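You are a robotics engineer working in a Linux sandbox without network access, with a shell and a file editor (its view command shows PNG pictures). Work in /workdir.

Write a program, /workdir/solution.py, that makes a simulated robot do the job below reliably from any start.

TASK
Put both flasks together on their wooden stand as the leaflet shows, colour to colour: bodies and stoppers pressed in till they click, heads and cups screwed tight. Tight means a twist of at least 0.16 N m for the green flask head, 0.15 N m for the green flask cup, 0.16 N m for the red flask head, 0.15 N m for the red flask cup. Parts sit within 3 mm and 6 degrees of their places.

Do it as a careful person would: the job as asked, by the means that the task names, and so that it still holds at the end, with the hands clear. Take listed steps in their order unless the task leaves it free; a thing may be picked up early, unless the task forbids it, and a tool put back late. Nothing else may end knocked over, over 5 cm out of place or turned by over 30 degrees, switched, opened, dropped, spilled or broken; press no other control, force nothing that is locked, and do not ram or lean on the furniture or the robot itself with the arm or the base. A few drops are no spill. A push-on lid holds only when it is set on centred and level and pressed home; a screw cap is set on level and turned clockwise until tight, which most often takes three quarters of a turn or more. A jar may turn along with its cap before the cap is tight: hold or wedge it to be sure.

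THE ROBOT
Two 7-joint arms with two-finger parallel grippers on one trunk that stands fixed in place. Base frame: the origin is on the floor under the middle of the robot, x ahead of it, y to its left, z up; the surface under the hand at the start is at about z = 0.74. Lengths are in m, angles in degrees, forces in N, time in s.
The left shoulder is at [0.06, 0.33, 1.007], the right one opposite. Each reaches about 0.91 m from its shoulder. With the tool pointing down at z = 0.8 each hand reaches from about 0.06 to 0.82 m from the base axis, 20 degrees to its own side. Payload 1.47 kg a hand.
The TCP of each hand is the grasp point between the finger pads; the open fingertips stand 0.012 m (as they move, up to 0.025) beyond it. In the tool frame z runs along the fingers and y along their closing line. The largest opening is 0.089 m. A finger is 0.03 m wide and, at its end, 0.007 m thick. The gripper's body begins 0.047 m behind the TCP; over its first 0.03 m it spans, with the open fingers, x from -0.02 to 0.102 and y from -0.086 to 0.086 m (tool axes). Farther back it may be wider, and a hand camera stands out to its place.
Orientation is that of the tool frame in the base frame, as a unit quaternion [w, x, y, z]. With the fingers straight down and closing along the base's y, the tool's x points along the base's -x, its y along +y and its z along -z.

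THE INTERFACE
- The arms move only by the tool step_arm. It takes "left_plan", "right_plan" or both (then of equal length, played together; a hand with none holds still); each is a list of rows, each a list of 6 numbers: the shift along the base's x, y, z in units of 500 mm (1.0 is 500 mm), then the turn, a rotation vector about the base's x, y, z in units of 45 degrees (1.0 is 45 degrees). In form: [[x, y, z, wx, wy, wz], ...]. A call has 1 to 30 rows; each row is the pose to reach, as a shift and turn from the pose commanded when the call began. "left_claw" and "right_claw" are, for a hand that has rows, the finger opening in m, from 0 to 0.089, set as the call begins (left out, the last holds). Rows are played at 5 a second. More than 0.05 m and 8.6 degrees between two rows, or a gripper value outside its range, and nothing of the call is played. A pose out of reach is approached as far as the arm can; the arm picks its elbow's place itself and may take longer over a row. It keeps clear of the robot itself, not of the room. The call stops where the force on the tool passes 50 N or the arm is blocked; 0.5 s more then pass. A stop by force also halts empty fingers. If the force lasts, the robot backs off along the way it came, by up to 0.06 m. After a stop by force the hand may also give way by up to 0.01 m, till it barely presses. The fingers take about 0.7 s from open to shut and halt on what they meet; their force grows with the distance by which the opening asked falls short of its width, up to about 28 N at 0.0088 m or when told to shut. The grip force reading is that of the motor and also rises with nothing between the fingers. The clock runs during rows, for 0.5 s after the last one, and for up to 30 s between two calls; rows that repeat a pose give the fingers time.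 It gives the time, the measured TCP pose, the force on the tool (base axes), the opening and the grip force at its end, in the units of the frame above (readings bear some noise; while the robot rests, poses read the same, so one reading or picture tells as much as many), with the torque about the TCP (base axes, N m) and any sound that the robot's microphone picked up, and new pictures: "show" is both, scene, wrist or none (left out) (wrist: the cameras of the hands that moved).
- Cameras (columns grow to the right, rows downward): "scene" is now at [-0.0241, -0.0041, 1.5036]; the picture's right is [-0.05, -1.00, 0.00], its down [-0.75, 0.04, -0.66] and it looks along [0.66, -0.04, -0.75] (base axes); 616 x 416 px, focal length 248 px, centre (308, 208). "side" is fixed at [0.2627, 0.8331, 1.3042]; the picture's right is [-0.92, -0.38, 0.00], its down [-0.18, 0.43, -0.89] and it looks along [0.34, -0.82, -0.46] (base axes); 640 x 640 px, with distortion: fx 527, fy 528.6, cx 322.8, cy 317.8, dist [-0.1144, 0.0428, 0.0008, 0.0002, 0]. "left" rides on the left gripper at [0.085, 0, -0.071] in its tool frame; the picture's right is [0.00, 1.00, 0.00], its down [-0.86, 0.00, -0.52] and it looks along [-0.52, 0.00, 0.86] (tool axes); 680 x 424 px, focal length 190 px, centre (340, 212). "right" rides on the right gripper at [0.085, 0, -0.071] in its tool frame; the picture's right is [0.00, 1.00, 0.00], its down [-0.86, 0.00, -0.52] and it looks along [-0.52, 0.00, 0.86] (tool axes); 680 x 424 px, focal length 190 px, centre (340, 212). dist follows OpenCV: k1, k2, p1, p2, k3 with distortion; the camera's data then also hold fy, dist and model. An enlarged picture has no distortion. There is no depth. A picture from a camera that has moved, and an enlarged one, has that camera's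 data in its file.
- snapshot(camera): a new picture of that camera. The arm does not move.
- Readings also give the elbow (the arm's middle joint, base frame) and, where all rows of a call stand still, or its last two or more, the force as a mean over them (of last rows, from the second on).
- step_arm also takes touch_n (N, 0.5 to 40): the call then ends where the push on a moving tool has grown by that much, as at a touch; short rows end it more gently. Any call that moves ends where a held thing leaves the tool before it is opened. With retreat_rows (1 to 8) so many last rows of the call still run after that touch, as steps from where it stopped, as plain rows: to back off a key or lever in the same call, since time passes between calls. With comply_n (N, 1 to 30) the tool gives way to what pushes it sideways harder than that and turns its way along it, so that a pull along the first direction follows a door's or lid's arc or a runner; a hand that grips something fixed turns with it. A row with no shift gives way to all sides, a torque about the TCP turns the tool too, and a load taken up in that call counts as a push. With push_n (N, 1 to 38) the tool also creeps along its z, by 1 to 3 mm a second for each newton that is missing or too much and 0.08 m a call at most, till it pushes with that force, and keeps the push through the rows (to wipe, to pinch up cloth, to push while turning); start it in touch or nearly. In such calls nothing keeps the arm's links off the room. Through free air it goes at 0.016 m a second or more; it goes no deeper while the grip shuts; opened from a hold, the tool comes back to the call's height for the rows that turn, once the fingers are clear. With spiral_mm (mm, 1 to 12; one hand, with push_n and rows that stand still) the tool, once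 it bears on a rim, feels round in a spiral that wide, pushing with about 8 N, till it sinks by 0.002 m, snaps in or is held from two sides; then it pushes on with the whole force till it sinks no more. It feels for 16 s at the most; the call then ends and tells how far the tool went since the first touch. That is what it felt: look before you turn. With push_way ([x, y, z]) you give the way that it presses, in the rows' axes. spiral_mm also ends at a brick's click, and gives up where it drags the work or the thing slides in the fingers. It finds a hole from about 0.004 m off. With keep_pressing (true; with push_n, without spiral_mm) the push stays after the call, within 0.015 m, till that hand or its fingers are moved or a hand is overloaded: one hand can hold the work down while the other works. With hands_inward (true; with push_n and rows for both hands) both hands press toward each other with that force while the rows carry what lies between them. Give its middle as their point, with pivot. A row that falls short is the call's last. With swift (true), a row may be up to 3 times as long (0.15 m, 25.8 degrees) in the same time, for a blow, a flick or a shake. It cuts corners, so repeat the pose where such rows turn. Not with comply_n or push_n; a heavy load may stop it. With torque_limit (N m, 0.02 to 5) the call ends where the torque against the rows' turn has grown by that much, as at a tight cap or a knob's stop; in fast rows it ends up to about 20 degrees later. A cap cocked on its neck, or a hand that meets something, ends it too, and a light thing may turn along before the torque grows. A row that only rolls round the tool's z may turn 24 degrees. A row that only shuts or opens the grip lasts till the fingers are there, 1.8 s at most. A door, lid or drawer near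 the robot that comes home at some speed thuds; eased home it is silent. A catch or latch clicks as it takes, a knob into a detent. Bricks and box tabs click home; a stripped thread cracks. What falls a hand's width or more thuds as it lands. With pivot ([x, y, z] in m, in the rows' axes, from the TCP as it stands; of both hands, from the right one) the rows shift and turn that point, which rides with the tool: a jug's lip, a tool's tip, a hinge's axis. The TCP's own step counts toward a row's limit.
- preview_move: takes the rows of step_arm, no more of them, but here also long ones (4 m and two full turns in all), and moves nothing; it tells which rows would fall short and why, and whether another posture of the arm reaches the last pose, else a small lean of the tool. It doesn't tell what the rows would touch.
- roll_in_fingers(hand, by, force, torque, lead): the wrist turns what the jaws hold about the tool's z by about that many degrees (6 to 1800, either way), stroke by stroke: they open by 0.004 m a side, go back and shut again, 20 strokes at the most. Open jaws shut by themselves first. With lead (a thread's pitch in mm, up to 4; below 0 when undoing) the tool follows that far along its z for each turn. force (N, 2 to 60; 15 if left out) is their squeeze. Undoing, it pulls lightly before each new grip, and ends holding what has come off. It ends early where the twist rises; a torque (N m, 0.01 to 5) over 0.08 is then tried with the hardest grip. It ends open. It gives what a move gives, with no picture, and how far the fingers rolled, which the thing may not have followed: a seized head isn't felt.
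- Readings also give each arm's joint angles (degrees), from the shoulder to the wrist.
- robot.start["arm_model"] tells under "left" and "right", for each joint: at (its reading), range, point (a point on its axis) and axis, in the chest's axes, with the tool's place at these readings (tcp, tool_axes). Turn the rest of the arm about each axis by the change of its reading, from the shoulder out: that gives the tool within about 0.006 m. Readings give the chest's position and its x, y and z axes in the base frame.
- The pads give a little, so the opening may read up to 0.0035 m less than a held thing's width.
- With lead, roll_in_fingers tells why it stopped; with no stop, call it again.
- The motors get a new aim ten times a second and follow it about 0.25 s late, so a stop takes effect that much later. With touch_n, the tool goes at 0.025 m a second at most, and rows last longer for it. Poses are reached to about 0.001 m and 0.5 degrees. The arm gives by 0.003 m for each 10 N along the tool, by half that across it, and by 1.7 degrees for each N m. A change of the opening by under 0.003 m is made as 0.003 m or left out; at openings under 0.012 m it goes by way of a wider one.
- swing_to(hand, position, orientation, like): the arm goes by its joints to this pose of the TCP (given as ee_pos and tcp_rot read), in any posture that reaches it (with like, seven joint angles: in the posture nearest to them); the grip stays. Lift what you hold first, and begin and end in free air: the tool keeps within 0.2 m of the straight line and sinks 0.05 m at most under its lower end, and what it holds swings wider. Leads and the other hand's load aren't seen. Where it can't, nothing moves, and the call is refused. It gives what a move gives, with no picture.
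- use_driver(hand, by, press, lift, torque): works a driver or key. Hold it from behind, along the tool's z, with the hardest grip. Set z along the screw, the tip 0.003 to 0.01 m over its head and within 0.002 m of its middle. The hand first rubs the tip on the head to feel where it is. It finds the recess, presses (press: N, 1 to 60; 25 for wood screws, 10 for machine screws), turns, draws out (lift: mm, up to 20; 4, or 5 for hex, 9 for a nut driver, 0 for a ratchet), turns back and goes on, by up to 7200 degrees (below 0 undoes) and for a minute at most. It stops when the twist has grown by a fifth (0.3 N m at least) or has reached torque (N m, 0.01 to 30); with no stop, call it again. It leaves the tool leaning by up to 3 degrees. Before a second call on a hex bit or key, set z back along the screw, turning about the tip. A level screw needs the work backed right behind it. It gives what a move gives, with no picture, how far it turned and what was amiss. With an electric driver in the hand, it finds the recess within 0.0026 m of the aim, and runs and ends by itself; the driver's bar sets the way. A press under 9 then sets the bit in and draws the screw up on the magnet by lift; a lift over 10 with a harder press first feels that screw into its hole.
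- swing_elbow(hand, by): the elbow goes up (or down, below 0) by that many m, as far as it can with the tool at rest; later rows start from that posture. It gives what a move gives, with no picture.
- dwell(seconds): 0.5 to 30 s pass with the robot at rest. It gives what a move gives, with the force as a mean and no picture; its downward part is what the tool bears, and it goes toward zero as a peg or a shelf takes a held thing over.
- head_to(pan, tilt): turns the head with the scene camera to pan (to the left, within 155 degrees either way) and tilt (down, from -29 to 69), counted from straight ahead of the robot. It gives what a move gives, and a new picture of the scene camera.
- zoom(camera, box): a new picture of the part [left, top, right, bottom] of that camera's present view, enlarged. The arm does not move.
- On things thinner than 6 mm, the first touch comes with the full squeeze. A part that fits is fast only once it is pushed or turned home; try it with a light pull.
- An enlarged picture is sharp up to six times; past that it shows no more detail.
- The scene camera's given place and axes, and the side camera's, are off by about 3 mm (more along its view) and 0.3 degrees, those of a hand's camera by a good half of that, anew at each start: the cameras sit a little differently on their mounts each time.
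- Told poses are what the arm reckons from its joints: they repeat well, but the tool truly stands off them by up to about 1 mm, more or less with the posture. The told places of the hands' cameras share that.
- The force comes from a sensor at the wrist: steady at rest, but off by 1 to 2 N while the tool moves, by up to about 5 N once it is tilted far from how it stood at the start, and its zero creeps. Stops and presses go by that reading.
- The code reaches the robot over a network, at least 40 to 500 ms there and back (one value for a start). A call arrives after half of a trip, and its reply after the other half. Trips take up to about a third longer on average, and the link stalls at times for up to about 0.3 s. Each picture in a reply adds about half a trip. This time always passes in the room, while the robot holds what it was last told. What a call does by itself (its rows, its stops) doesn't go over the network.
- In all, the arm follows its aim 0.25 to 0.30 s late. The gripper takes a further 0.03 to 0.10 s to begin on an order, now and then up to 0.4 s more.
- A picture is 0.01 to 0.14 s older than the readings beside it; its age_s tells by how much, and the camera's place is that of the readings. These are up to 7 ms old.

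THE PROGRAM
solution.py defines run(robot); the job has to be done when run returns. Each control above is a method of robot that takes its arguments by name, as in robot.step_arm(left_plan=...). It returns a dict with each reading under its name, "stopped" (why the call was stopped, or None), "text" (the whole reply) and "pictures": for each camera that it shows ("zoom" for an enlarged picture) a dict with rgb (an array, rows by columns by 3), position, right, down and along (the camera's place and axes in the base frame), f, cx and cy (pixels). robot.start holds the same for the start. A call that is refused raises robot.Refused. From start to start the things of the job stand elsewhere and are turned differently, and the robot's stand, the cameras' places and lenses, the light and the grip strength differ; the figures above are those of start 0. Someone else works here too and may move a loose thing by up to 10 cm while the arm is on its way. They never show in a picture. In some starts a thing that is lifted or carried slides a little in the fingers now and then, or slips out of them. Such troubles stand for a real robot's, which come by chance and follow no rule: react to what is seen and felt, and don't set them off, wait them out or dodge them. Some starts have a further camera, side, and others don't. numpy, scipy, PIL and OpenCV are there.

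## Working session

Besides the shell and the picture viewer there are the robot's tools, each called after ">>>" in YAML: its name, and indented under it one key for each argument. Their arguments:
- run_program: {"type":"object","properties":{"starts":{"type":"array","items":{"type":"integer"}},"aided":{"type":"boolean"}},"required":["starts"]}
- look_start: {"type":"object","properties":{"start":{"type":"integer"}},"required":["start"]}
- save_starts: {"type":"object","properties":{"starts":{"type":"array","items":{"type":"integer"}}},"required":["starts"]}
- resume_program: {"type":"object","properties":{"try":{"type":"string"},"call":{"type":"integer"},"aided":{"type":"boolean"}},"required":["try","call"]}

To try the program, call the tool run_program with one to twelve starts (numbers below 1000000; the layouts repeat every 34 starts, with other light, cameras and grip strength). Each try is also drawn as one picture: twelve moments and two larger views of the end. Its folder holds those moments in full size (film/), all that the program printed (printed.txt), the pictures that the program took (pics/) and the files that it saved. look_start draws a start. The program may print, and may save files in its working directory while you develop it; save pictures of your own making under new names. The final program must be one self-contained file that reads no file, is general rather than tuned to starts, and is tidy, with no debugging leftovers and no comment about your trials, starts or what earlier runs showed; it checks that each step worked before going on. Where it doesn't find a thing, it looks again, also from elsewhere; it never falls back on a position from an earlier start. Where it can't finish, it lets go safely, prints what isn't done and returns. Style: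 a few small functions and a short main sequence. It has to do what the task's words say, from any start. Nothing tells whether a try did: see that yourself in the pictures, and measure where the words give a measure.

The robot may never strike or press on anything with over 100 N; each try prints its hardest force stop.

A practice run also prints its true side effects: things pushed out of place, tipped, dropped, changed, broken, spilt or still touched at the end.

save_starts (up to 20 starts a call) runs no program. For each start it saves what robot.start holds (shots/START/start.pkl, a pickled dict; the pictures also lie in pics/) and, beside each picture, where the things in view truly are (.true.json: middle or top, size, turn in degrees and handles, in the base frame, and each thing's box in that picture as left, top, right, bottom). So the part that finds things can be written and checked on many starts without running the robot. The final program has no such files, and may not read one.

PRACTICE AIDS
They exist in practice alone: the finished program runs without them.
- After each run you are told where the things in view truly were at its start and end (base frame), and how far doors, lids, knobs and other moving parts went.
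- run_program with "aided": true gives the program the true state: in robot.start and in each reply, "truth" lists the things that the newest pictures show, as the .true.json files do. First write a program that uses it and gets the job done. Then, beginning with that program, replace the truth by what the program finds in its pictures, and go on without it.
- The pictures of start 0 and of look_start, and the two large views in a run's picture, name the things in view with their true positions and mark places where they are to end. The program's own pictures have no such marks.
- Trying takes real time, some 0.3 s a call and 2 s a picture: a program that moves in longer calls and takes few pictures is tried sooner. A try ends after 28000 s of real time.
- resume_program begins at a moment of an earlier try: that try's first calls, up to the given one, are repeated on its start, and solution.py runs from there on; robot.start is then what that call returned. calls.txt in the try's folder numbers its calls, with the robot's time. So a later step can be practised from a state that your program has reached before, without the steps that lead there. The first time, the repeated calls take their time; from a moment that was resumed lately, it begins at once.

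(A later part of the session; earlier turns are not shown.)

```bash
cd /workdir; wc -l src/*; cat src/a_geometry.py src/c_world.py
```

```text
  252 src/a_geometry.py
  184 src/b_vision.py
  150 src/c_world.py
  221 src/d_hand.py
  143 src/e_plan.py
  413 src/f_job.py
   14 src/g_main.py
 1377 total
"""Puts the green and the red flask together on their stand, in the order of the leaflet.

Each part is a turned solid of known outline. It is found by its colour and measured by fitting that outline to
the edges in a wrist picture. A part that lies on its side or out of reach is first stood up on a free spot. It is
then gripped along its axis, lined up with its seat in one picture, set in by touch and pressed or screwed home.
Poses are 4 x 4 matrices in the base frame; a part's origin is the middle of its foot, its z runs up its axis.
"""
from collections import namedtuple
from contextlib import contextmanager
from itertools import accumulate, chain, product

import cv2
import numpy as np
from scipy.optimize import least_squares, linear_sum_assignment
from scipy.spatial.transform import Rotation

MM = 0.001
X, Y, Z = np.eye(3)
TABLE, BOARD, STAND = 0.740, 0.749, 0.761
SIDES = {'green': 1, 'red': -1}
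STEPS = ('boot', 'body', 'ring', 'strainer', 'head', 'stopper', 'cup')
PRESSED, SCREWED = ('body', 'stopper'), ('head', 'cup')
SURE, LIKELY = 0.6, 0.45
TIGHT = 0.25

# What each part sits on, how far its foot ends up below that one's top, how much higher it rests until it is
# pressed or screwed home (mm).
FITS = {'boot': ('seat', 7, 0), 'body': ('boot', 17.4, 1.5), 'ring': ('body', 24, 0), 'strainer': ('body', 35, 0),
        'head': ('body', 13.1, 6), 'stopper': ('head', 8, 1.5), 'cup': ('head', 10, 5.5)}


class Trouble(Exception):
    """A step did not go as it should."""


# ---------------------------------------------------------------- poses

def norm(v):
    return np.linalg.norm(v, axis=-1)


def unit(v):
    return v / np.maximum(norm(v), 1e-12)[..., None]


def shift(v):
    pose = np.tile(np.eye(4), np.shape(v)[:-1] + (1, 1))
    pose[..., :3, 3] = v
    return pose


def turn(axis, degrees=1.0):
    """The turn about a unit axis or, without an angle, by a rotation vector in degrees."""
    vector = np.multiply(axis, np.asarray(degrees)[..., None])
    pose = shift(0 * vector)
    pose[..., :3, :3] = Rotation.from_rotvec(vector, degrees=True).as_matrix()
    return pose


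def rotation_vector(pose):
    return Rotation.from_matrix(pose[..., :3, :3]).as_rotvec(degrees=True)


def angle(a, b):
    return np.degrees(np.arctan2(norm(np.cross(a, b)), np.sum(a * b, axis=-1)))


def swing(a, b):
    """The shortest turn that takes direction a to direction b."""
    return turn(unit(np.cross(a, b) + 1e-9 * Y), angle(a, b))


def raised(pose, height):
    return shift(Z * height) @ pose


def about(point, rotation):
    return shift(point) @ rotation @ shift(-point)


def heading(v):
    return np.degrees(np.arctan2(v[..., 1], v[..., 0]))


def wrap(degrees):
    return (degrees + 180) % 360 - 180


def carry(pose, points):
    return points @ np.swapaxes(pose[..., :3, :3], -1, -2) + pose[..., None, :3, 3]


def circle(count):
    return turn(Z, np.arange(count) * 360 / count)[:, :3, 0]


inv = np.linalg.inv


# ---------------------------------------------------------------- solids

class Box:
    def __init__(self, low, high, pose=np.eye(4)):
        self.half = np.abs(np.subtract(high, low)) * MM / 2
        self.pose = pose @ shift(np.add(high, low) * MM / 2)

    def distance(self, points):
        beyond = np.abs((points - self.pose[:3, 3]) @ self.pose[:3, :3]) - self.half
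        return norm(np.maximum(beyond, 0)) + np.minimum(beyond.max(-1), 0)

    def cast(self, eye, rays):
        """How many ray lengths from the eye each ray meets the box."""
        eye, rays = (eye - self.pose[:3, 3]) @ self.pose[:3, :3], rays @ self.pose[:3, :3] + 1e-12
        enter, leave = [((side * np.sign(rays) * self.half - eye) / rays) for side in (-1, 1)]
        enter, leave = enter.max(-1), leave.min(-1)
        return np.where((enter < leave) & (enter > 0), enter, np.inf)

    def skin(self):
        spacing = np.clip(self.half.max() / 2, 8 * MM, 18 * MM)
        grid = np.array(list(product(*[np.linspace(-1, 1, int(2 * h / spacing) + 2) for h in self.half])))
        return carry(self.pose, grid[np.abs(grid).max(1) == 1] * self.half)


class Shape:
    """A turned solid, given by the corners (radius, height; mm) of its section, anticlockwise.

    `bands` are where it can be gripped (radius, from, to), `bare` numbers the sides that aren't in the flask's
    colour, `rests` gives the tilts at which it lies still, `ridges` the radius and height of thread ridges.
    """

    def __init__(self, corners, wider, bands=(), bare=(), rests=(0, 90, 180), ridges=()):
        self.start = np.array([(r + wider if r else 0, z) for r, z in corners]) * MM
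        self.end = np.roll(self.start, -1, axis=0)
        self.painted = ~np.isin(np.arange(len(corners)), bare)
        self.radius, self.height = self.start.max(0)
        self.rests, self.bands = rests, [np.add(band, (wider, 0, 0)) * MM for band in bands]
        self.drums = [(max(r0, r1), z0, z1) for (r0, z0), (r1, z1) in zip(self.start, self.end) if z1 > z0]
        normals = unit(self.end - self.start)[:, ::-1] * (1, -1)
        rims, self.crisp = [], []
        circles = [(*corner, *(before + after), before[0] * after[0] == 0)
                   for corner, before, after in zip(self.start, np.roll(normals, 1, axis=0), normals) if corner[0]]
        for r, z, out, up, crisp in circles + [((r + wider) * MM, z * MM, 1, 0, True) for r, z in ridges]:
            spokes = circle(max(32, int(r / 0.4 / MM)))
            rims.append(np.stack([spokes * r + z * Z, np.cross(Z, spokes), spokes * out + up * Z]))
            self.crisp += [crisp] * len(spokes)
        self.rims = np.concatenate(rims, axis=1)
        self.skin = np.concatenate([circle(16) * r + z * Z for r, z0, z1 in self.drums
                                    for z in np.linspace(z0, z1, int((z1 - z0) / 12 / MM) + 2)])

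    def contours(self, eye):
        """Points, tangents and outward directions along the rims and the flanks, and which bound a flat face."""
        lines, away = [self.rims], norm(eye[:2])
        for (r, z0, z1), side in product(self.drums, (-1, 1)):
            if z1 - z0 > 5 * MM and away > r:
                out = turn(Z, heading(eye) + side * np.degrees(np.arccos(r / away)))[:3, 0]
                points = out * r + np.arange(z0 + 1.5 * MM, z1 - MM, 2.5 * MM)[:, None] * Z
                lines.append(np.stack(np.broadcast_arrays(points, Z, out)))
        lines = np.concatenate(lines, axis=1)
        return lines, np.pad(self.crisp, (0, lines.shape[1] - len(self.crisp)))

    def cast(self, eye, rays):
        """For each ray and each side, how many ray lengths from the eye they meet."""
        (r0, z0), (dr, dz) = self.start.T, (self.end - self.start).T
        flat = dz == 0
        slope = dr / np.where(flat, 1, dz)
        level, rise = r0 + slope * (eye[2] - z0), rays[..., 2:]
        a, b, c = np.sum(rays[..., :2] ** 2, -1, keepdims=True), rays[..., :2] @ eye[:2, None], eye[:2] @ eye[:2]
        qa, qb, qc = a - (slope * rise) ** 2, b - level * slope * rise, c - level ** 2
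        with np.errstate(all='ignore'):
            t = np.where(flat, (z0 - eye[2]) / rise, (-qb - np.sign(dz) * np.sqrt(qb * qb - qa * qc)) / qa)
            along = np.where(flat, (np.sqrt(a * t * t + 2 * b * t + c) - r0) / dr, (eye[2] + t * rise - z0) / dz)
            return np.where((along >= 0) & (along <= 1) & (t > 0), t, np.inf)


def flask_shapes(wider, length):
    neck = length - 24
    return {
        'seat': Shape([(0, -0.1), (33.1, -0.1), (33.1, 7), (29.1, 7), (27.5, 0), (20, 0), (0, 0)], wider,
                      bare=range(5), rests=(0,)),
        'boot': Shape([(0, 0), (25.5, 0), (27, 2), (27, 20), (25.3, 20), (24.5, 2.6), (0, 2.6)], wider,
                      [(27, 9, 20)]),
        'body': Shape([(0, 0), (23, 0), (24, 1.5), (24, neck), (18.3, neck), (18.3, neck + 11), (19.1, neck + 12),
                       (19.1, length - 2), (18, length), (16.3, length), (16.3, 10), (0, 10)], wider,
                      [(19.1, neck + 2, neck + 22), (24, neck - 34, neck - 10)],
                      bare=range(4, 11), ridges=[(19.1, neck + z) for z in (12.1, 15.1, 18.1, 21.1)]),
        'ring': Shape([(20, 0), (24, 0), (24, 9), (20, 9)], wider, [(24, 2, 9)], rests=(0,)),
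        'strainer': Shape([(0, 0), (13.3, 0), (15.3, 4.5), (15.3, 35), (18.5, 35), (18.5, 44), (13.3, 44),
                           (13.3, 35), (13.3, 3), (0, 3)], wider, [(18.5, 35.5, 44)], bare=(0, 1, 2, 7, 8),
                          rests=(0, 84, 180)),
        'head': Shape([(20.8, 0), (24, 0), (24, 27), (19.8, 27), (19.8, 36.7), (18.8, 38), (7.8, 38), (6.8, 24),
                       (20.8, 24)], wider, [(24, 9, 27)]),
        'stopper': Shape([(0, 0), (5.6, 0), (6.6, 2), (6.6, 8), (11, 8), (11, 17), (10, 18), (0, 18)], wider,
                         [(11, 9, 17)], rests=(0, 57, 90, 180)),
        'cup': Shape([(20.8, 0), (24, 0), (24, 29), (23.1, 30), (0, 30), (0, 28), (20.8, 28)], wider,
                     [(24, 9, 29)]),
    }


SHAPES = {'green': flask_shapes(0, 124), 'red': flask_shapes(3, 142)}


class Part:
    """A flask's part, or its seat on the stand. A ring's x points along its loop."""

    def __init__(self, colour, kind, pose=None):
        self.colour, self.kind, self.pose, self.shape = colour, kind, pose, SHAPES[colour][kind]
        self.key = colour, kind

    def __str__(self):
        return f'{self.colour} {self.kind}'

    def at(self, pose):
        return Part(self.colour, self.kind, pose)

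    @property
    def foot(self):
        return self.pose[:3, 3]

    @property
    def axis(self):
        return self.pose[:3, 2]

    @property
    def middle(self):
        return self.foot + self.axis * self.shape.height / 2

    @property
    def tilt(self):
        return angle(self.axis, Z)

    def loop(self):
        rim = self.shape.radius / MM
        return [Box((rim - 2, -10, 2.5), (rim + 18, 10, 6.5), self.pose)] if self.kind == 'ring' else []

    def skin(self):
        return np.concatenate([carry(self.pose, self.shape.skin)] + [box.skin() for box in self.loop()])

    def distance(self, points):
        local = (points - self.foot) @ self.pose[:3, :3]
        radius, gaps = norm(local[..., :2]), [box.distance(points) for box in self.loop()]
        for r, z0, z1 in self.shape.drums:
            out, up = radius - r, np.maximum(z0 - local[..., 2], local[..., 2] - z1)
            gaps.append(np.hypot(np.maximum(out, 0), np.maximum(up, 0)) + np.minimum(np.maximum(out, up), 0))
        return np.min(gaps, axis=0)

    def hits(self, eye, rays):
        return self.shape.cast((eye - self.foot) @ self.pose[:3, :3], rays @ self.pose[:3, :3])

    def cast(self, eye, rays):
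        return self.hits(eye, rays).min(-1)


# ---------------------------------------------------------------- what is known of the table

class World:
    """The parts as last seen, which of them are mounted, and the furniture, which is laid out from the stand."""

    def __init__(self):
        self.parts, self.mounted, self.other_hand, self.bad_grips = {}, set(), [], []
        self.origin, self.floors, self.walls = None, [Box((-2000, -2000, 0), (2000, 2000, TABLE / MM))], []

    def furnish(self):
        green, red = (self.parts[colour, 'seat'].foot for colour in SIDES)
        self.origin = shift((green + red) / 2 * (1, 1, 0) + TABLE * Z) @ turn(Z, heading(green - red) - 90)
        square = shift(self.origin[:3, 3])
        board = Box((-140, -400, -50), (140, 400, (BOARD - TABLE) / MM), square)
        stand = Box((-52, -115, -50), (52, 115, (STAND - TABLE) / MM), self.origin)
        leaflet = Box((0, 90, -50), (150, 560, 340), square @ shift(0.157 * X) @ turn(Y, 30))
        paper_roll = Box((258, -640, 0), (500, 10, 150), square)
        side_wall = Box((-1000, -900, 0), (1000, -635, 1500), square)
        self.floors[1:], self.walls = [board, stand], [leaflet, paper_roll, side_wall]

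    def others(self, *parts):
        return [other for other in self.parts.values() if all(other.key != part.key for part in parts)]

    def note(self, part, mounted=False):
        self.parts[part.key] = part
        if mounted:
            self.mounted.add(part.key)

    def forget(self, part):
        self.parts.pop(part.key, None)
        self.mounted.discard(part.key)

    def flask(self, colour):
        """The seat of a colour and what is mounted on it."""
        keys = self.mounted | {(colour, 'seat')}
        return [part for part in self.others() if part.colour == colour and part.key in keys]

    def offset(self, seen):
        """The level shift from where a part was thought to be to where it is seen."""
        return shift((seen.foot - self.parts[seen.key].foot) * (1, 1, 0))

    def shift_flask(self, seen):
        """Moves a whole flask to where one of its parts was seen."""
        offset = self.offset(seen)
        for part in self.flask(seen.colour):
            self.note(part.at(offset @ part.pose))

    def seated(self, part, home=True):
        """The part in its place on the flask: pressed or screwed home, or just set on."""
        kind, sink, proud = FITS[part.kind]
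        base = self.parts[part.colour, kind]
        foot = base.foot + Z * (base.shape.height - (sink - proud * (not home)) * MM)
        return part.at(shift(foot) @ turn(Z, heading(self.origin[:3, 1] * SIDES[part.colour])))

    def clearance(self, points, *ignored):
        """How far the points keep from the walls and the parts."""
        points = points.reshape(-1, 3)
        gaps = [box.distance(points).min() for box in self.walls + self.other_hand]
        gaps[0] = max(gaps[0], (gaps[0] + 0.021) / 4)  # the leaflet may stand up to 2 cm farther back
        for part in self.others(*ignored):
            close = points[norm(points - part.middle) < size(part) + 0.06]
            gaps.append(part.distance(close).min(initial=1))
        return min(gaps)

    def is_free(self, points):
        return self.headroom(points) > 0.02 and self.clearance(points) > 0.02

    def hover(self, part):
        """How far the part is from resting on the table, the board or the stand."""
        return part.foot[2] - STAND if part.kind == 'seat' else self.headroom(part.skin())

    def headroom(self, points):
        return min(box.distance(points).min() for box in self.floors)

    def rested(self, part, eye):
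        """The part moved along the line of sight until it rests."""
        ray = part.middle - eye
        for _ in range(2):
            part = part.at(shift(ray * self.hover(part) / -ray[2]) @ part.pose)
        return part

    def may_hold(self, place):
        """Whether a part could lie there."""
        if self.origin is None:
            return 0.4 < place[0] < 0.8 and abs(place[1]) < 0.35
        x, y, _ = place - self.origin[:3, 3]
        return -0.42 < x < 0.3 and abs(y) < 0.63 and self.walls[0].distance(place) > 0

    def sight(self, view, place, wanted):
        """Fits each wanted part, in each way it may rest, to what is seen at a place. Gives (rating, part) pairs."""
        others, guesses = self.others(*wanted), []
        for part in wanted:
            if part.pose is not None:
                guesses.append((1, part.at(part.pose), (3, 3), 0.1))
            part = self.rested(part.at(shift(place - Z * part.shape.height / 2)), view.eye)
            patch = Patch(part, view, others, size(part))
            for tilt, sway, unusual in attitudes(part):
                tried = [patch.match(self.rested(guess, view.eye)) for guess in headings(part, tilt)]
                guesses += [(score - unusual, guess, sway, unusual) for score, guess in best(tried, 3)]
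        for score, guess, sway, unusual in best(guesses, 14):
            if score > 0.35:
                guess = self.rested(guess, view.eye)
                score = measure(guess, view, others, (5, 4, *sway), size(guess) / 9) - unusual
                score -= min(abs(self.hover(guess)) * 15, 0.15) + 0.2 * (not view.shows(guess.skin(), []).all())
                yield score, self.rested(guess, view.eye)

    def identify(self, views, wanted):
        """Notes those of the wanted parts that the views show, each at a place of its own; returns the rest."""
        for part in wanted:
            self.forget(part)
        while wanted:
            sightings = []
            for view, colour in product(views, SIDES):
                kin = [part for part in wanted if part.colour == colour]
                for place in filter(self.may_hold, view.blobs(colour, self.others()) if kin else ()):
                    sightings += self.sight(view, place, kin)
            for part in share_out([pair for pair in sightings if self.has_room(pair[1])], wanted):
                self.note(part)
            missing = [part for part in wanted if part.key not in self.parts]
            if len(missing) == len(wanted):
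                break
            wanted = missing
        return wanted

    def has_room(self, part):
        return not any(clash(part, other) for other in self.others())


def clash(a, b):
    return min(a.distance(b.middle), b.distance(a.middle)) < 2 * MM


def share_out(sightings, wanted):
    """The best rated choice among the sightings with no part, and no place, used twice."""
    names, places, table = [str(part) for part in wanted], [], {}
    for score, part in best(sightings):
        if score > SURE:
            column = next((i for i, other in enumerate(places) if clash(part, other)), len(places))
            places += [part] * (column == len(places))
            table.setdefault((names.index(str(part)), column), (score, part))
    gains = np.zeros((len(names), len(places)))
    for cell, (score, _) in table.items():
        gains[cell] = score - SURE / 2
    return [table[cell][1] for cell in zip(*linear_sum_assignment(-gains)) if cell in table]


def best(scored, count=None):
    return sorted(scored, key=lambda pair: -pair[0])[:count]
```

```bash
cd /workdir; cat src/d_hand.py src/e_plan.py
```

```text
# ---------------------------------------------------------------- the hands

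DOWN = turn(X, 180)
CAMERA = shift((0.085, 0, -0.071)) @ turn(Y, -31.1) @ turn(Z, 90)
REACH, MAX_TILT = 0.632, 66
BULK = (0.125, 0.1)  # the room that the elbow and the wrist need
LEVEL = (30, 10, 10, 150, -140, 60, 150)  # joint angles for a hand that points ahead


def reach_of_tips(opening):
    """How far beyond the TCP the fingertips stand; they swing on links."""
    return np.sqrt(0.055 ** 2 - (opening / 2 - 0.009) ** 2) - 0.030


def finger_boxes(opening, closing_to):
    """The fingers in the tool frame, as wide as at `opening` and as long as at `closing_to`."""
    half, tip, root = opening / 2 / MM, reach_of_tips(closing_to) / MM, reach_of_tips(opening) / MM
    sections = [(15, 7, root - 10, tip), (15, 14, root - 40, tip - 10), (14, 22, root - 52, root - 40),
                (14, 36, root - 66, root - 52), (14, 44, root - 90, root - 66)]
    return [((-x, side * half, z0), (x, side * (half + thick), z1))
            for x, thick, z0, z1 in sections for side in (-1, 1)]


HOUSING = [((-22, -54, -105), (32, 54, -47)), ((-58, -18, -125), (-30, 18, -82)), ((73, -13, -102), (112, 13, -67)),
           ((35, -8, -130), (80, 8, -95)), ((-42, -45, -300), (42, 45, -105))]
HOUSING_SKIN = np.concatenate([Box(*corners).skin() for corners in HOUSING])


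def gripper_skin(opening, closing_to):
    return np.concatenate([HOUSING_SKIN] + [Box(*corners).skin() for corners in finger_boxes(opening, closing_to)])


def pointing(place, direction=-Z, yaw=0.0):
    """The tool pose along a direction, as reached from pointing down with the camera towards `yaw`."""
    return shift(place) @ swing(-Z, direction) @ turn(Z, yaw) @ DOWN


def yaw_of(pose):
    return heading((swing(pose[..., :3, 2], -Z) @ pose)[..., :3, 0])


class Arm:
    """Foresees the joint angles: the arm follows the tool with the least turns of its joints."""

    def __init__(self, start, name):
        model, chest = start['arm_model'][name], shift(np.array(start['chest position']))
        chest[:3, :3] = np.transpose(start['chest axes'])
        self.zero, self.limits = np.array(model['at']), np.transpose(model['range'])
        self.points, self.axes = carry(chest, np.array(model['point'])), unit(model['axis'] @ chest[:3, :3].T)
        self.tool = chest @ shift(np.array(model['tcp']))
        self.tool[:3, :3] = chest[:3, :3] @ np.transpose(model['tool_axes'])

    def layout(self, joints):
        """The places and the axes of the joints, and the pose of the tool."""
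        links = np.array(list(accumulate(about(self.points, turn(self.axes, joints - self.zero)), np.matmul)))
        axes = np.einsum('nij,nj->ni', links[:, :3, :3], self.axes)
        return carry(links, self.points[:, None])[:, 0], axes, links[-1] @ self.tool

    def towards(self, joints, pose, steps=4):
        for _ in range(steps):
            points, axes, tool = self.layout(joints)
            error = np.append(np.degrees(pose[:3, 3] - tool[:3, 3]), rotation_vector(pose @ inv(tool)))
            change = np.linalg.pinv(np.hstack([np.cross(axes, tool[:3, 3] - points), axes]).T, 1e-3) @ error
            joints = joints + change / max(np.abs(change).max() / 6, 1)
        return joints

    def manages(self, joints, poses, wall):
        """Whether the arm goes through the poses with its joints in range and its elbow and wrist off the wall."""
        leeway = np.array([[*(wall.distance(self.layout(posture)[0][[3, 5]]) - BULK) / MM,
                            *(posture - self.limits[0] - 3), *(self.limits[1] - posture - 3)]
                           for posture in accumulate(poses, self.towards, initial=joints)])
        return np.all(leeway > np.minimum(leeway[0] - 1, 0))


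class Hand:
    """One arm with its gripper and camera. `held` is the part in its fingers, posed in the tool frame."""

    def __init__(self, robot, name):
        self.robot, self.name, self.side = robot, name, 1 if name == 'left' else -1
        self.shoulder = np.array([0.06, 0.33 * self.side, 1.007])
        self.arm, self.mount, self.held, self.clicked = Arm(robot.start, name), CAMERA, None, False
        self.read(robot.start)

    def read(self, reply):
        place, (w, *xyz), self.force, self.width, self.joints = (
            np.array(reply[f'{self.name}_{key}'])
            for key in ('ee_pos', 'tcp_rot', 'ft_force', 'gripper_width', 'joint angles'))
        self.pose = shift(place) @ turn(Rotation.from_quat([*xyz, w]).as_rotvec(degrees=True))
        self.clicked |= any(line.startswith('heard') and ('snap' in line or 'click' in line)
                            for line in reply.get('text', '').splitlines())
        return reply

    @property
    def place(self):
        return self.pose[:3, 3]

    @property
    def camera(self):
        return self.pose @ self.mount

    @property
    def load(self):
        """The held part in the base frame."""
        return self.held.at(self.pose @ self.held.pose)

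    def skin(self, opening=0):
        """Points all over the gripper, opened at least so far, and what it holds, in the tool frame."""
        gripper = gripper_skin(max(opening, self.width), self.width)
        return np.concatenate([gripper, self.held.skin()]) if self.held else gripper

    def wrist(self, pose):
        """Where the wrist is, from the shoulder, for a pose of the tool."""
        return pose[..., :3, 3] - 0.25 * pose[..., :3, 2] - self.shoulder

    def stretch(self, pose):
        """How far the arm spans to its last joint but one, which lies beside the tool's axis."""
        wrist, axis = self.wrist(pose), pose[..., :3, 2]
        return np.hypot(np.sum(wrist * axis, -1), norm(np.cross(wrist, axis)) - 0.076)

    def twist(self, pose):
        """About how far the last joint is from its middle in a pose."""
        return wrap(yaw_of(pose) - heading(self.wrist(pose)))

    def effort(self, pose):
        """How awkward a pose is for the arm; infinite where it can't be expected to get there."""
        tilt, twist = angle(pose[..., :3, 2], -Z), np.abs(self.twist(pose))
        reach = np.maximum(self.stretch(pose), self.stretch(raised(pose, 0.035)))
        possible = (tilt < MAX_TILT) & (twist < 140) & (reach > 0.26) & (reach < REACH)
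        return np.where(possible, tilt ** 2 / 45 + (twist / 30) ** 2 + ((reach - 0.43) / 0.05) ** 2, np.inf)

    def within_reach(self, pose):
        """The pose, drawn level towards the shoulder if it is too far out."""
        for _ in range(3):
            pose = shift(min(REACH - self.stretch(pose), 0) * unit(self.wrist(pose) * (1, 1, 0))) @ pose
        return pose

    def gets_to(self, pose, wall):
        """Whether the arm can come down to a pose from above and rise again, by its model and by the robot's word."""
        above = raised(pose, 0.06)
        way = self.line(self.pose, above)
        down_and_up = self.path([above, pose, self.within_reach(raised(pose, 0.25))])
        if not self.arm.manages(self.joints, way + down_and_up, wall):
            return False
        rows = self.rows(way[3::4] + [above, pose])
        return 'every row is in reach' in self.robot.preview_move(**{self.name + '_plan': rows})['text']

    def line(self, start, end, stride=0.045):
        """Poses from start to end, in steps that fit a row, turning the way that the last joint allows."""
        yaws = [heading(self.wrist(pose)) + self.twist(pose) for pose in (start, end)]
        lean = swing(start[:3, 2], end[:3, 2])
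        turning = 1.2 * np.hypot(yaws[1] - yaws[0], norm(rotation_vector(lean)))
        count = int(max(norm(end[:3, 3] - start[:3, 3]) / stride, turning / 8.2)) + 1
        parts = np.arange(1, count + 1) / count
        directions = turn(rotation_vector(lean), parts)[:, :3, :3] @ start[:3, 2]
        places = start[:3, 3] + parts[:, None] * (end[:3, 3] - start[:3, 3])
        return list(pointing(places, directions, yaws[0] + parts * (yaws[1] - yaws[0])))

    def path(self, corners, stride=0.045):
        """Lines from corner to corner, with a halt at each."""
        return [pose for start, end in zip(corners, corners[1:]) for pose in self.line(start, end, stride) + [end]]

    def rows(self, poses):
        poses = np.array(poses)
        turns = rotation_vector(poses @ inv(self.pose))
        return np.hstack([(poses[:, :3, 3] - self.place) / 0.5, turns / 45]).tolist()

    def play(self, rows, opening=None, **options):
        if opening is not None:
            options[self.name + '_claw'] = float(np.clip(opening, 0, 0.089))
        return self.read(self.robot.step_arm(**{self.name + '_plan': rows}, **options))

    def follow(self, poses, opening=None, **options):
        """Goes through the poses; says whether it was stopped on the way."""
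        for first in range(0, len(poses), 20):
            stopped = self.play(self.rows(poses[first:first + 20]), opening, **options)['stopped']
            if self.held and self.width < 0.012:
                self.held = None
                raise Trouble('it slipped out of the fingers')
            if stopped:
                return True
        return False

    def go(self, pose, opening=None, **options):
        return self.follow(self.path([self.pose, pose]), opening, **options)

    def nudge(self, step):
        """Shifts the pose that the arm aims for, which under load is not where it is; says whether it was stopped."""
        return self.play([[*(step * share / 0.5), 0, 0, 0] for share in (0.5, 1)])['stopped']

    def grip(self, opening):
        self.play([[0] * 6], opening)

    def roll(self, degrees):
        """Screws what is between the fingers in or out; says whether it got tight, or came off."""
        reply = self.read(self.robot.roll_in_fingers(hand=self.name, by=degrees, force=15, torque=TIGHT,
                                                     lead=3 * np.sign(degrees).item()))
        return ('torque asked for' if degrees > 0 else 'come off') in (reply['stopped'] or '')

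    def swing_to(self, pose, like):
        x, y, z, w = Rotation.from_matrix(pose[:3, :3]).as_quat().tolist()
        self.read(self.robot.swing_to(hand=self.name, position=pose[:3, 3].tolist(), orientation=[w, x, y, z],
                                      like=self.arm.towards(np.array(like), pose, 80).tolist()))

    def swing_upright(self, pose):
        """Swings to a pose that points down, with the elbow over the shoulder rather than out to the side."""
        self.swing_to(pose, (0, -20, -self.side * heading(self.wrist(pose)), 120, 0, 60, self.side * self.twist(pose)))

    def view(self, point=None, radius=0.0):
        """A picture from the wrist: the whole of it, or enlarged about a ball."""
        if point is None:
            picture = self.robot.snapshot(camera=self.name)['pictures'][self.name]
        else:
            x, y, z = carry(inv(self.camera), point[None])[0]
            half = np.clip(190 * radius * norm([x, y, z]) / z ** 2, 36, 200) * np.array([1.6, 1])
            centre = np.clip((340 + 190 * x / z, 212 + 190 * y / z), half, (680, 424) - half)
            box = np.concatenate([centre - half, centre + half]).round().astype(int).tolist()
            picture = self.robot.zoom(camera=self.name, box=box)['pictures']['zoom']
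        solid = finger_boxes(self.width, self.width) + HOUSING[:1]
        return View(picture, self.camera, [Box(*corners, self.pose) for corners in solid])


# ---------------------------------------------------------------- planning

# `pitch` is the angle between the tool and the part's axis, `held` the part in the tool frame.
Grip = namedtuple('Grip', 'cost hand pose pitch width opening held')

# Where on the pads a part may be pinched: aside from their middle and back from their tips (mm), and at what cost.
PINCHES = [(0, 12, 0), (0, 6, 8), (0, 3, 35)]
PINCHES += [(side * aside, *rest) for aside, *rest in ((7, 6, 25), (12, 4, 60), (10.5, 2, 90)) for side in (-1, 1)]

# The room that a grip leaves to other things and the height from which a part is let go, from the best to the worst.
LENIENCE = ((6 * MM, 0), (2 * MM, 3 * MM), (2 * MM, 9 * MM), (2 * MM, 15 * MM))


def grips(world, hand, part):
    """All grips with the pads flat against one of the part's bands that the arm may reach."""
    if part.kind == 'ring':
        spins = np.add.outer((0, 180), np.arange(-30, 31, 10)).ravel()
    else:
        spins = heading(part.pose[2, :3]) * (part.tilt > 5) + np.arange(0, 360, 15)
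    for pitch, (aside, depth, risk) in product(range(-165, 181, 15), PINCHES):
        radius, low, high = part.shape.bands[-1 if abs(pitch) > 20 else 0]
        tips, depth = reach_of_tips(2 * radius), min(depth * MM, (high - low) / 2 if pitch == 0 else 1)
        poses = (part.pose @ shift(Z * (low + high) / 2) @ turn(Z, spins) @ turn(Y, pitch) @ DOWN
                 @ shift((aside * MM, 0, depth - tips)))
        costs = risk + hand.effort(poses) + np.abs(wrap(yaw_of(poses) - yaw_of(hand.pose))) / 10
        for bad in world.bad_grips:
            costs += 150 * (norm(poses[:, :3, 3] - bad[:3, 3]) < 0.03) * (norm(rotation_vector(inv(bad) @ poses)) < 25)
        slopes = np.abs(angle(poses[:, :3, 1], Z) - 90)
        corners = np.array(list(product((-0.015, 0.015), (-radius - 0.01, radius + 0.01), [tips])))
        for pose, cost, slope in zip(poses, costs, slopes):
            if np.isfinite(cost) and slope < 35 and world.headroom(carry(pose, corners)) > 0:
                for gap, extra in ((9 * MM, 0), (4 * MM, 20)):
                    yield Grip(cost + slope + extra, hand, pose, abs(pitch), 2 * radius, 2 * (radius + gap),
                               part.at(inv(pose) @ part.pose))


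def can_take(world, grip, margin):
    """Whether the open fingers get down to a grip without touching anything."""
    part, skin = grip.held.at(grip.pose @ grip.held.pose), carry(grip.pose, gripper_skin(grip.opening, grip.width))
    if world.headroom(skin) < margin / 4 or world.walls[2].distance(skin).min() < 0.024:
        return False
    skins = skin + np.array([0, 0.015, 0.035, 0.07])[:, None, None] * Z
    return part.distance(skins).min() > margin / 4 and world.clearance(skins, part) > margin


def carrying(held, goal, yaw):
    """The tool pose that brings a held part, upright, to a goal. Only a ring's loop settles the yaw."""
    if held.kind == 'ring':
        return goal.pose @ inv(held.pose)
    upright = swing((DOWN @ held.pose)[:3, 2], Z) @ DOWN
    return shift(goal.foot) @ turn(Z, yaw) @ shift(-(upright @ held.pose)[:3, 3]) @ upright


def yaws_at(world, hand, held, goal, opening):
    """The yaws of the tool at which a hand can work at a part's place on the flask, the handiest first."""
    outward, skin = heading(goal.foot - hand.shoulder), gripper_skin(opening, opening - 0.02)
    own = [held] + world.flask(held.colour)
    for margin, yaw in product((12 * MM, 3 * MM), outward + np.array([0, 30, -30, 60, -60, 90, -90, 120, -120])):
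        pose = carrying(held, goal, yaw)
        if np.isfinite(hand.effort(pose)) and world.clearance(carry(pose, skin), *own) > margin:
            yield yaw


def rest_for(part, pitch):
    """The most upright rest to which a part can be turned in a grip."""
    return min((rest for rest in part.shape.rests if abs(pitch - rest) < MAX_TILT), default=0)


def put_downs(world, hand, held, width):
    """Tool poses that set a held part on a free spot, as upright as can be, and how far it then has to drop."""
    axis = (DOWN @ held.pose)[:3, 2]
    rest = turn(Z, heading(axis)) @ turn(Y, rest_for(held, angle(axis, Z)))
    lean = swing(axis, rest[:3, 2]) @ DOWN
    part, gripper = held.at(lean @ held.pose), gripper_skin(width + 0.018, width)
    lean = shift(-np.append(part.middle[:2], part.skin()[:, 2].min())) @ lean
    drop = max(1.5 * MM - carry(lean, gripper)[:, 2].min(), 0)
    spots = [np.array([world.origin[0, 3] - back, y, TABLE + drop])
             for back, y in product((0.20, 0.25, 0.30), np.arange(-0.2, 0.21, 0.05))]

    def poses():
        free = np.array([spot for spot in spots if world.clearance(spot, held) > 0.06]).reshape(-1, 1, 3)
        options = (shift(free) @ turn(Z, np.arange(0, 360, 20)) @ lean).reshape(-1, 4, 4)
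        costs = hand.effort(options) + (options[:, 1, 3] / 0.03) ** 2
        for pose in options[np.argsort(costs)[:np.isfinite(costs).sum()]]:
            skin = carry(pose, gripper)
            if world.headroom(skin) > MM and world.clearance(skin, held) > 0.015:
                yield pose

    return poses(), drop


def plan(world, hands, part):
    """The best grip on a part, and whether it will do for mounting; if not, the part is to be set down anew."""
    options, goal = [grip for hand in hands for grip in grips(world, hand, part)], world.seated(part)

    def mounts(grip):
        goals = (goal.at(raised(goal.pose, height)) for height in (0, 0.015))
        return all(list(yaws_at(world, grip.hand, grip.held, goal, grip.opening)) for goal in goals)

    def helps(grip, most):
        poses, drop = put_downs(world, grip.hand, grip.held, grip.width)
        return drop <= most and next(poses, None) is not None

    def with_put_down(grip):
        rest = rest_for(part, grip.pitch)
        return grip.cost + (grip.pitch - rest) ** 2 / 45 + 2 * rest

    direct = sorted((grip for grip in options if grip.pitch == 0), key=lambda grip: grip.cost)
    for margin, grip in product((6 * MM, 2 * MM), direct):
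        if mounts(grip) and can_take(world, grip, margin) and grip.hand.gets_to(grip.pose, world.walls[2]):
            return grip, True
    options.sort(key=with_put_down)
    righting = [grip for grip in options if rest_for(part, grip.pitch) < part.tilt - 20]
    for (margin, drop), grip in chain(product(LENIENCE, righting), product(LENIENCE, options)):
        if can_take(world, grip, margin) and helps(grip, drop) and grip.hand.gets_to(grip.pose, world.walls[2]):
            return grip, False
    raise Trouble('there is no room to grip it')


def route(world, hand, goal, opening):
    """The poses up and across, at the lowest clear height and if need be away from the wall, and those down."""
    skin, lowest = hand.skin(opening), hand.place[2] if hand.held else min(hand.place[2], goal[2, 3])
    for aside, height in product((0, 0.08), np.arange(lowest, 1.2, 0.02)):
        up, over = (hand.within_reach(raised(pose, height - pose[2, 3])) if height > pose[2, 3] else pose
                    for pose in (hand.pose, goal))
        across = [up] + [hand.within_reach(shift(aside * Y) @ pose) for pose in (up, over) if aside] + [over]
        if world.is_free(carry(np.array([up] + hand.path(across, 0.025)), skin)):
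            return hand.path([hand.pose] * (up is not hand.pose) + across), hand.path([over, goal]) * (over is not goal)
    raise Trouble(f'there is no clear way for the {hand.name} hand')


def holding_pose(world, hand, body):
    """A level grip on a flask's body from the robot's side, with room for the hand to come in from behind."""
    skin, yaws = gripper_skin(0.089, 0.089), heading(body.foot - hand.shoulder) + hand.side * np.array([30, 40, 20, 50])
    for margin, yaw, dip in product((10 * MM, 3 * MM), yaws, (0, 10, 20)):
        direction = (turn(Z, yaw) @ turn(Y, dip))[:3, 0]
        pose = pointing(np.append(body.foot[:2], 0.835) - 6 * MM * direction, direction, yaw)
        swept = carry(pose @ shift(np.linspace(-0.08, 0, 5)[:, None] * Z), skin)
        if world.clearance(swept, *world.flask(body.colour)) > margin:
            return pose
    raise Trouble('there is no room to hold the flask')
```

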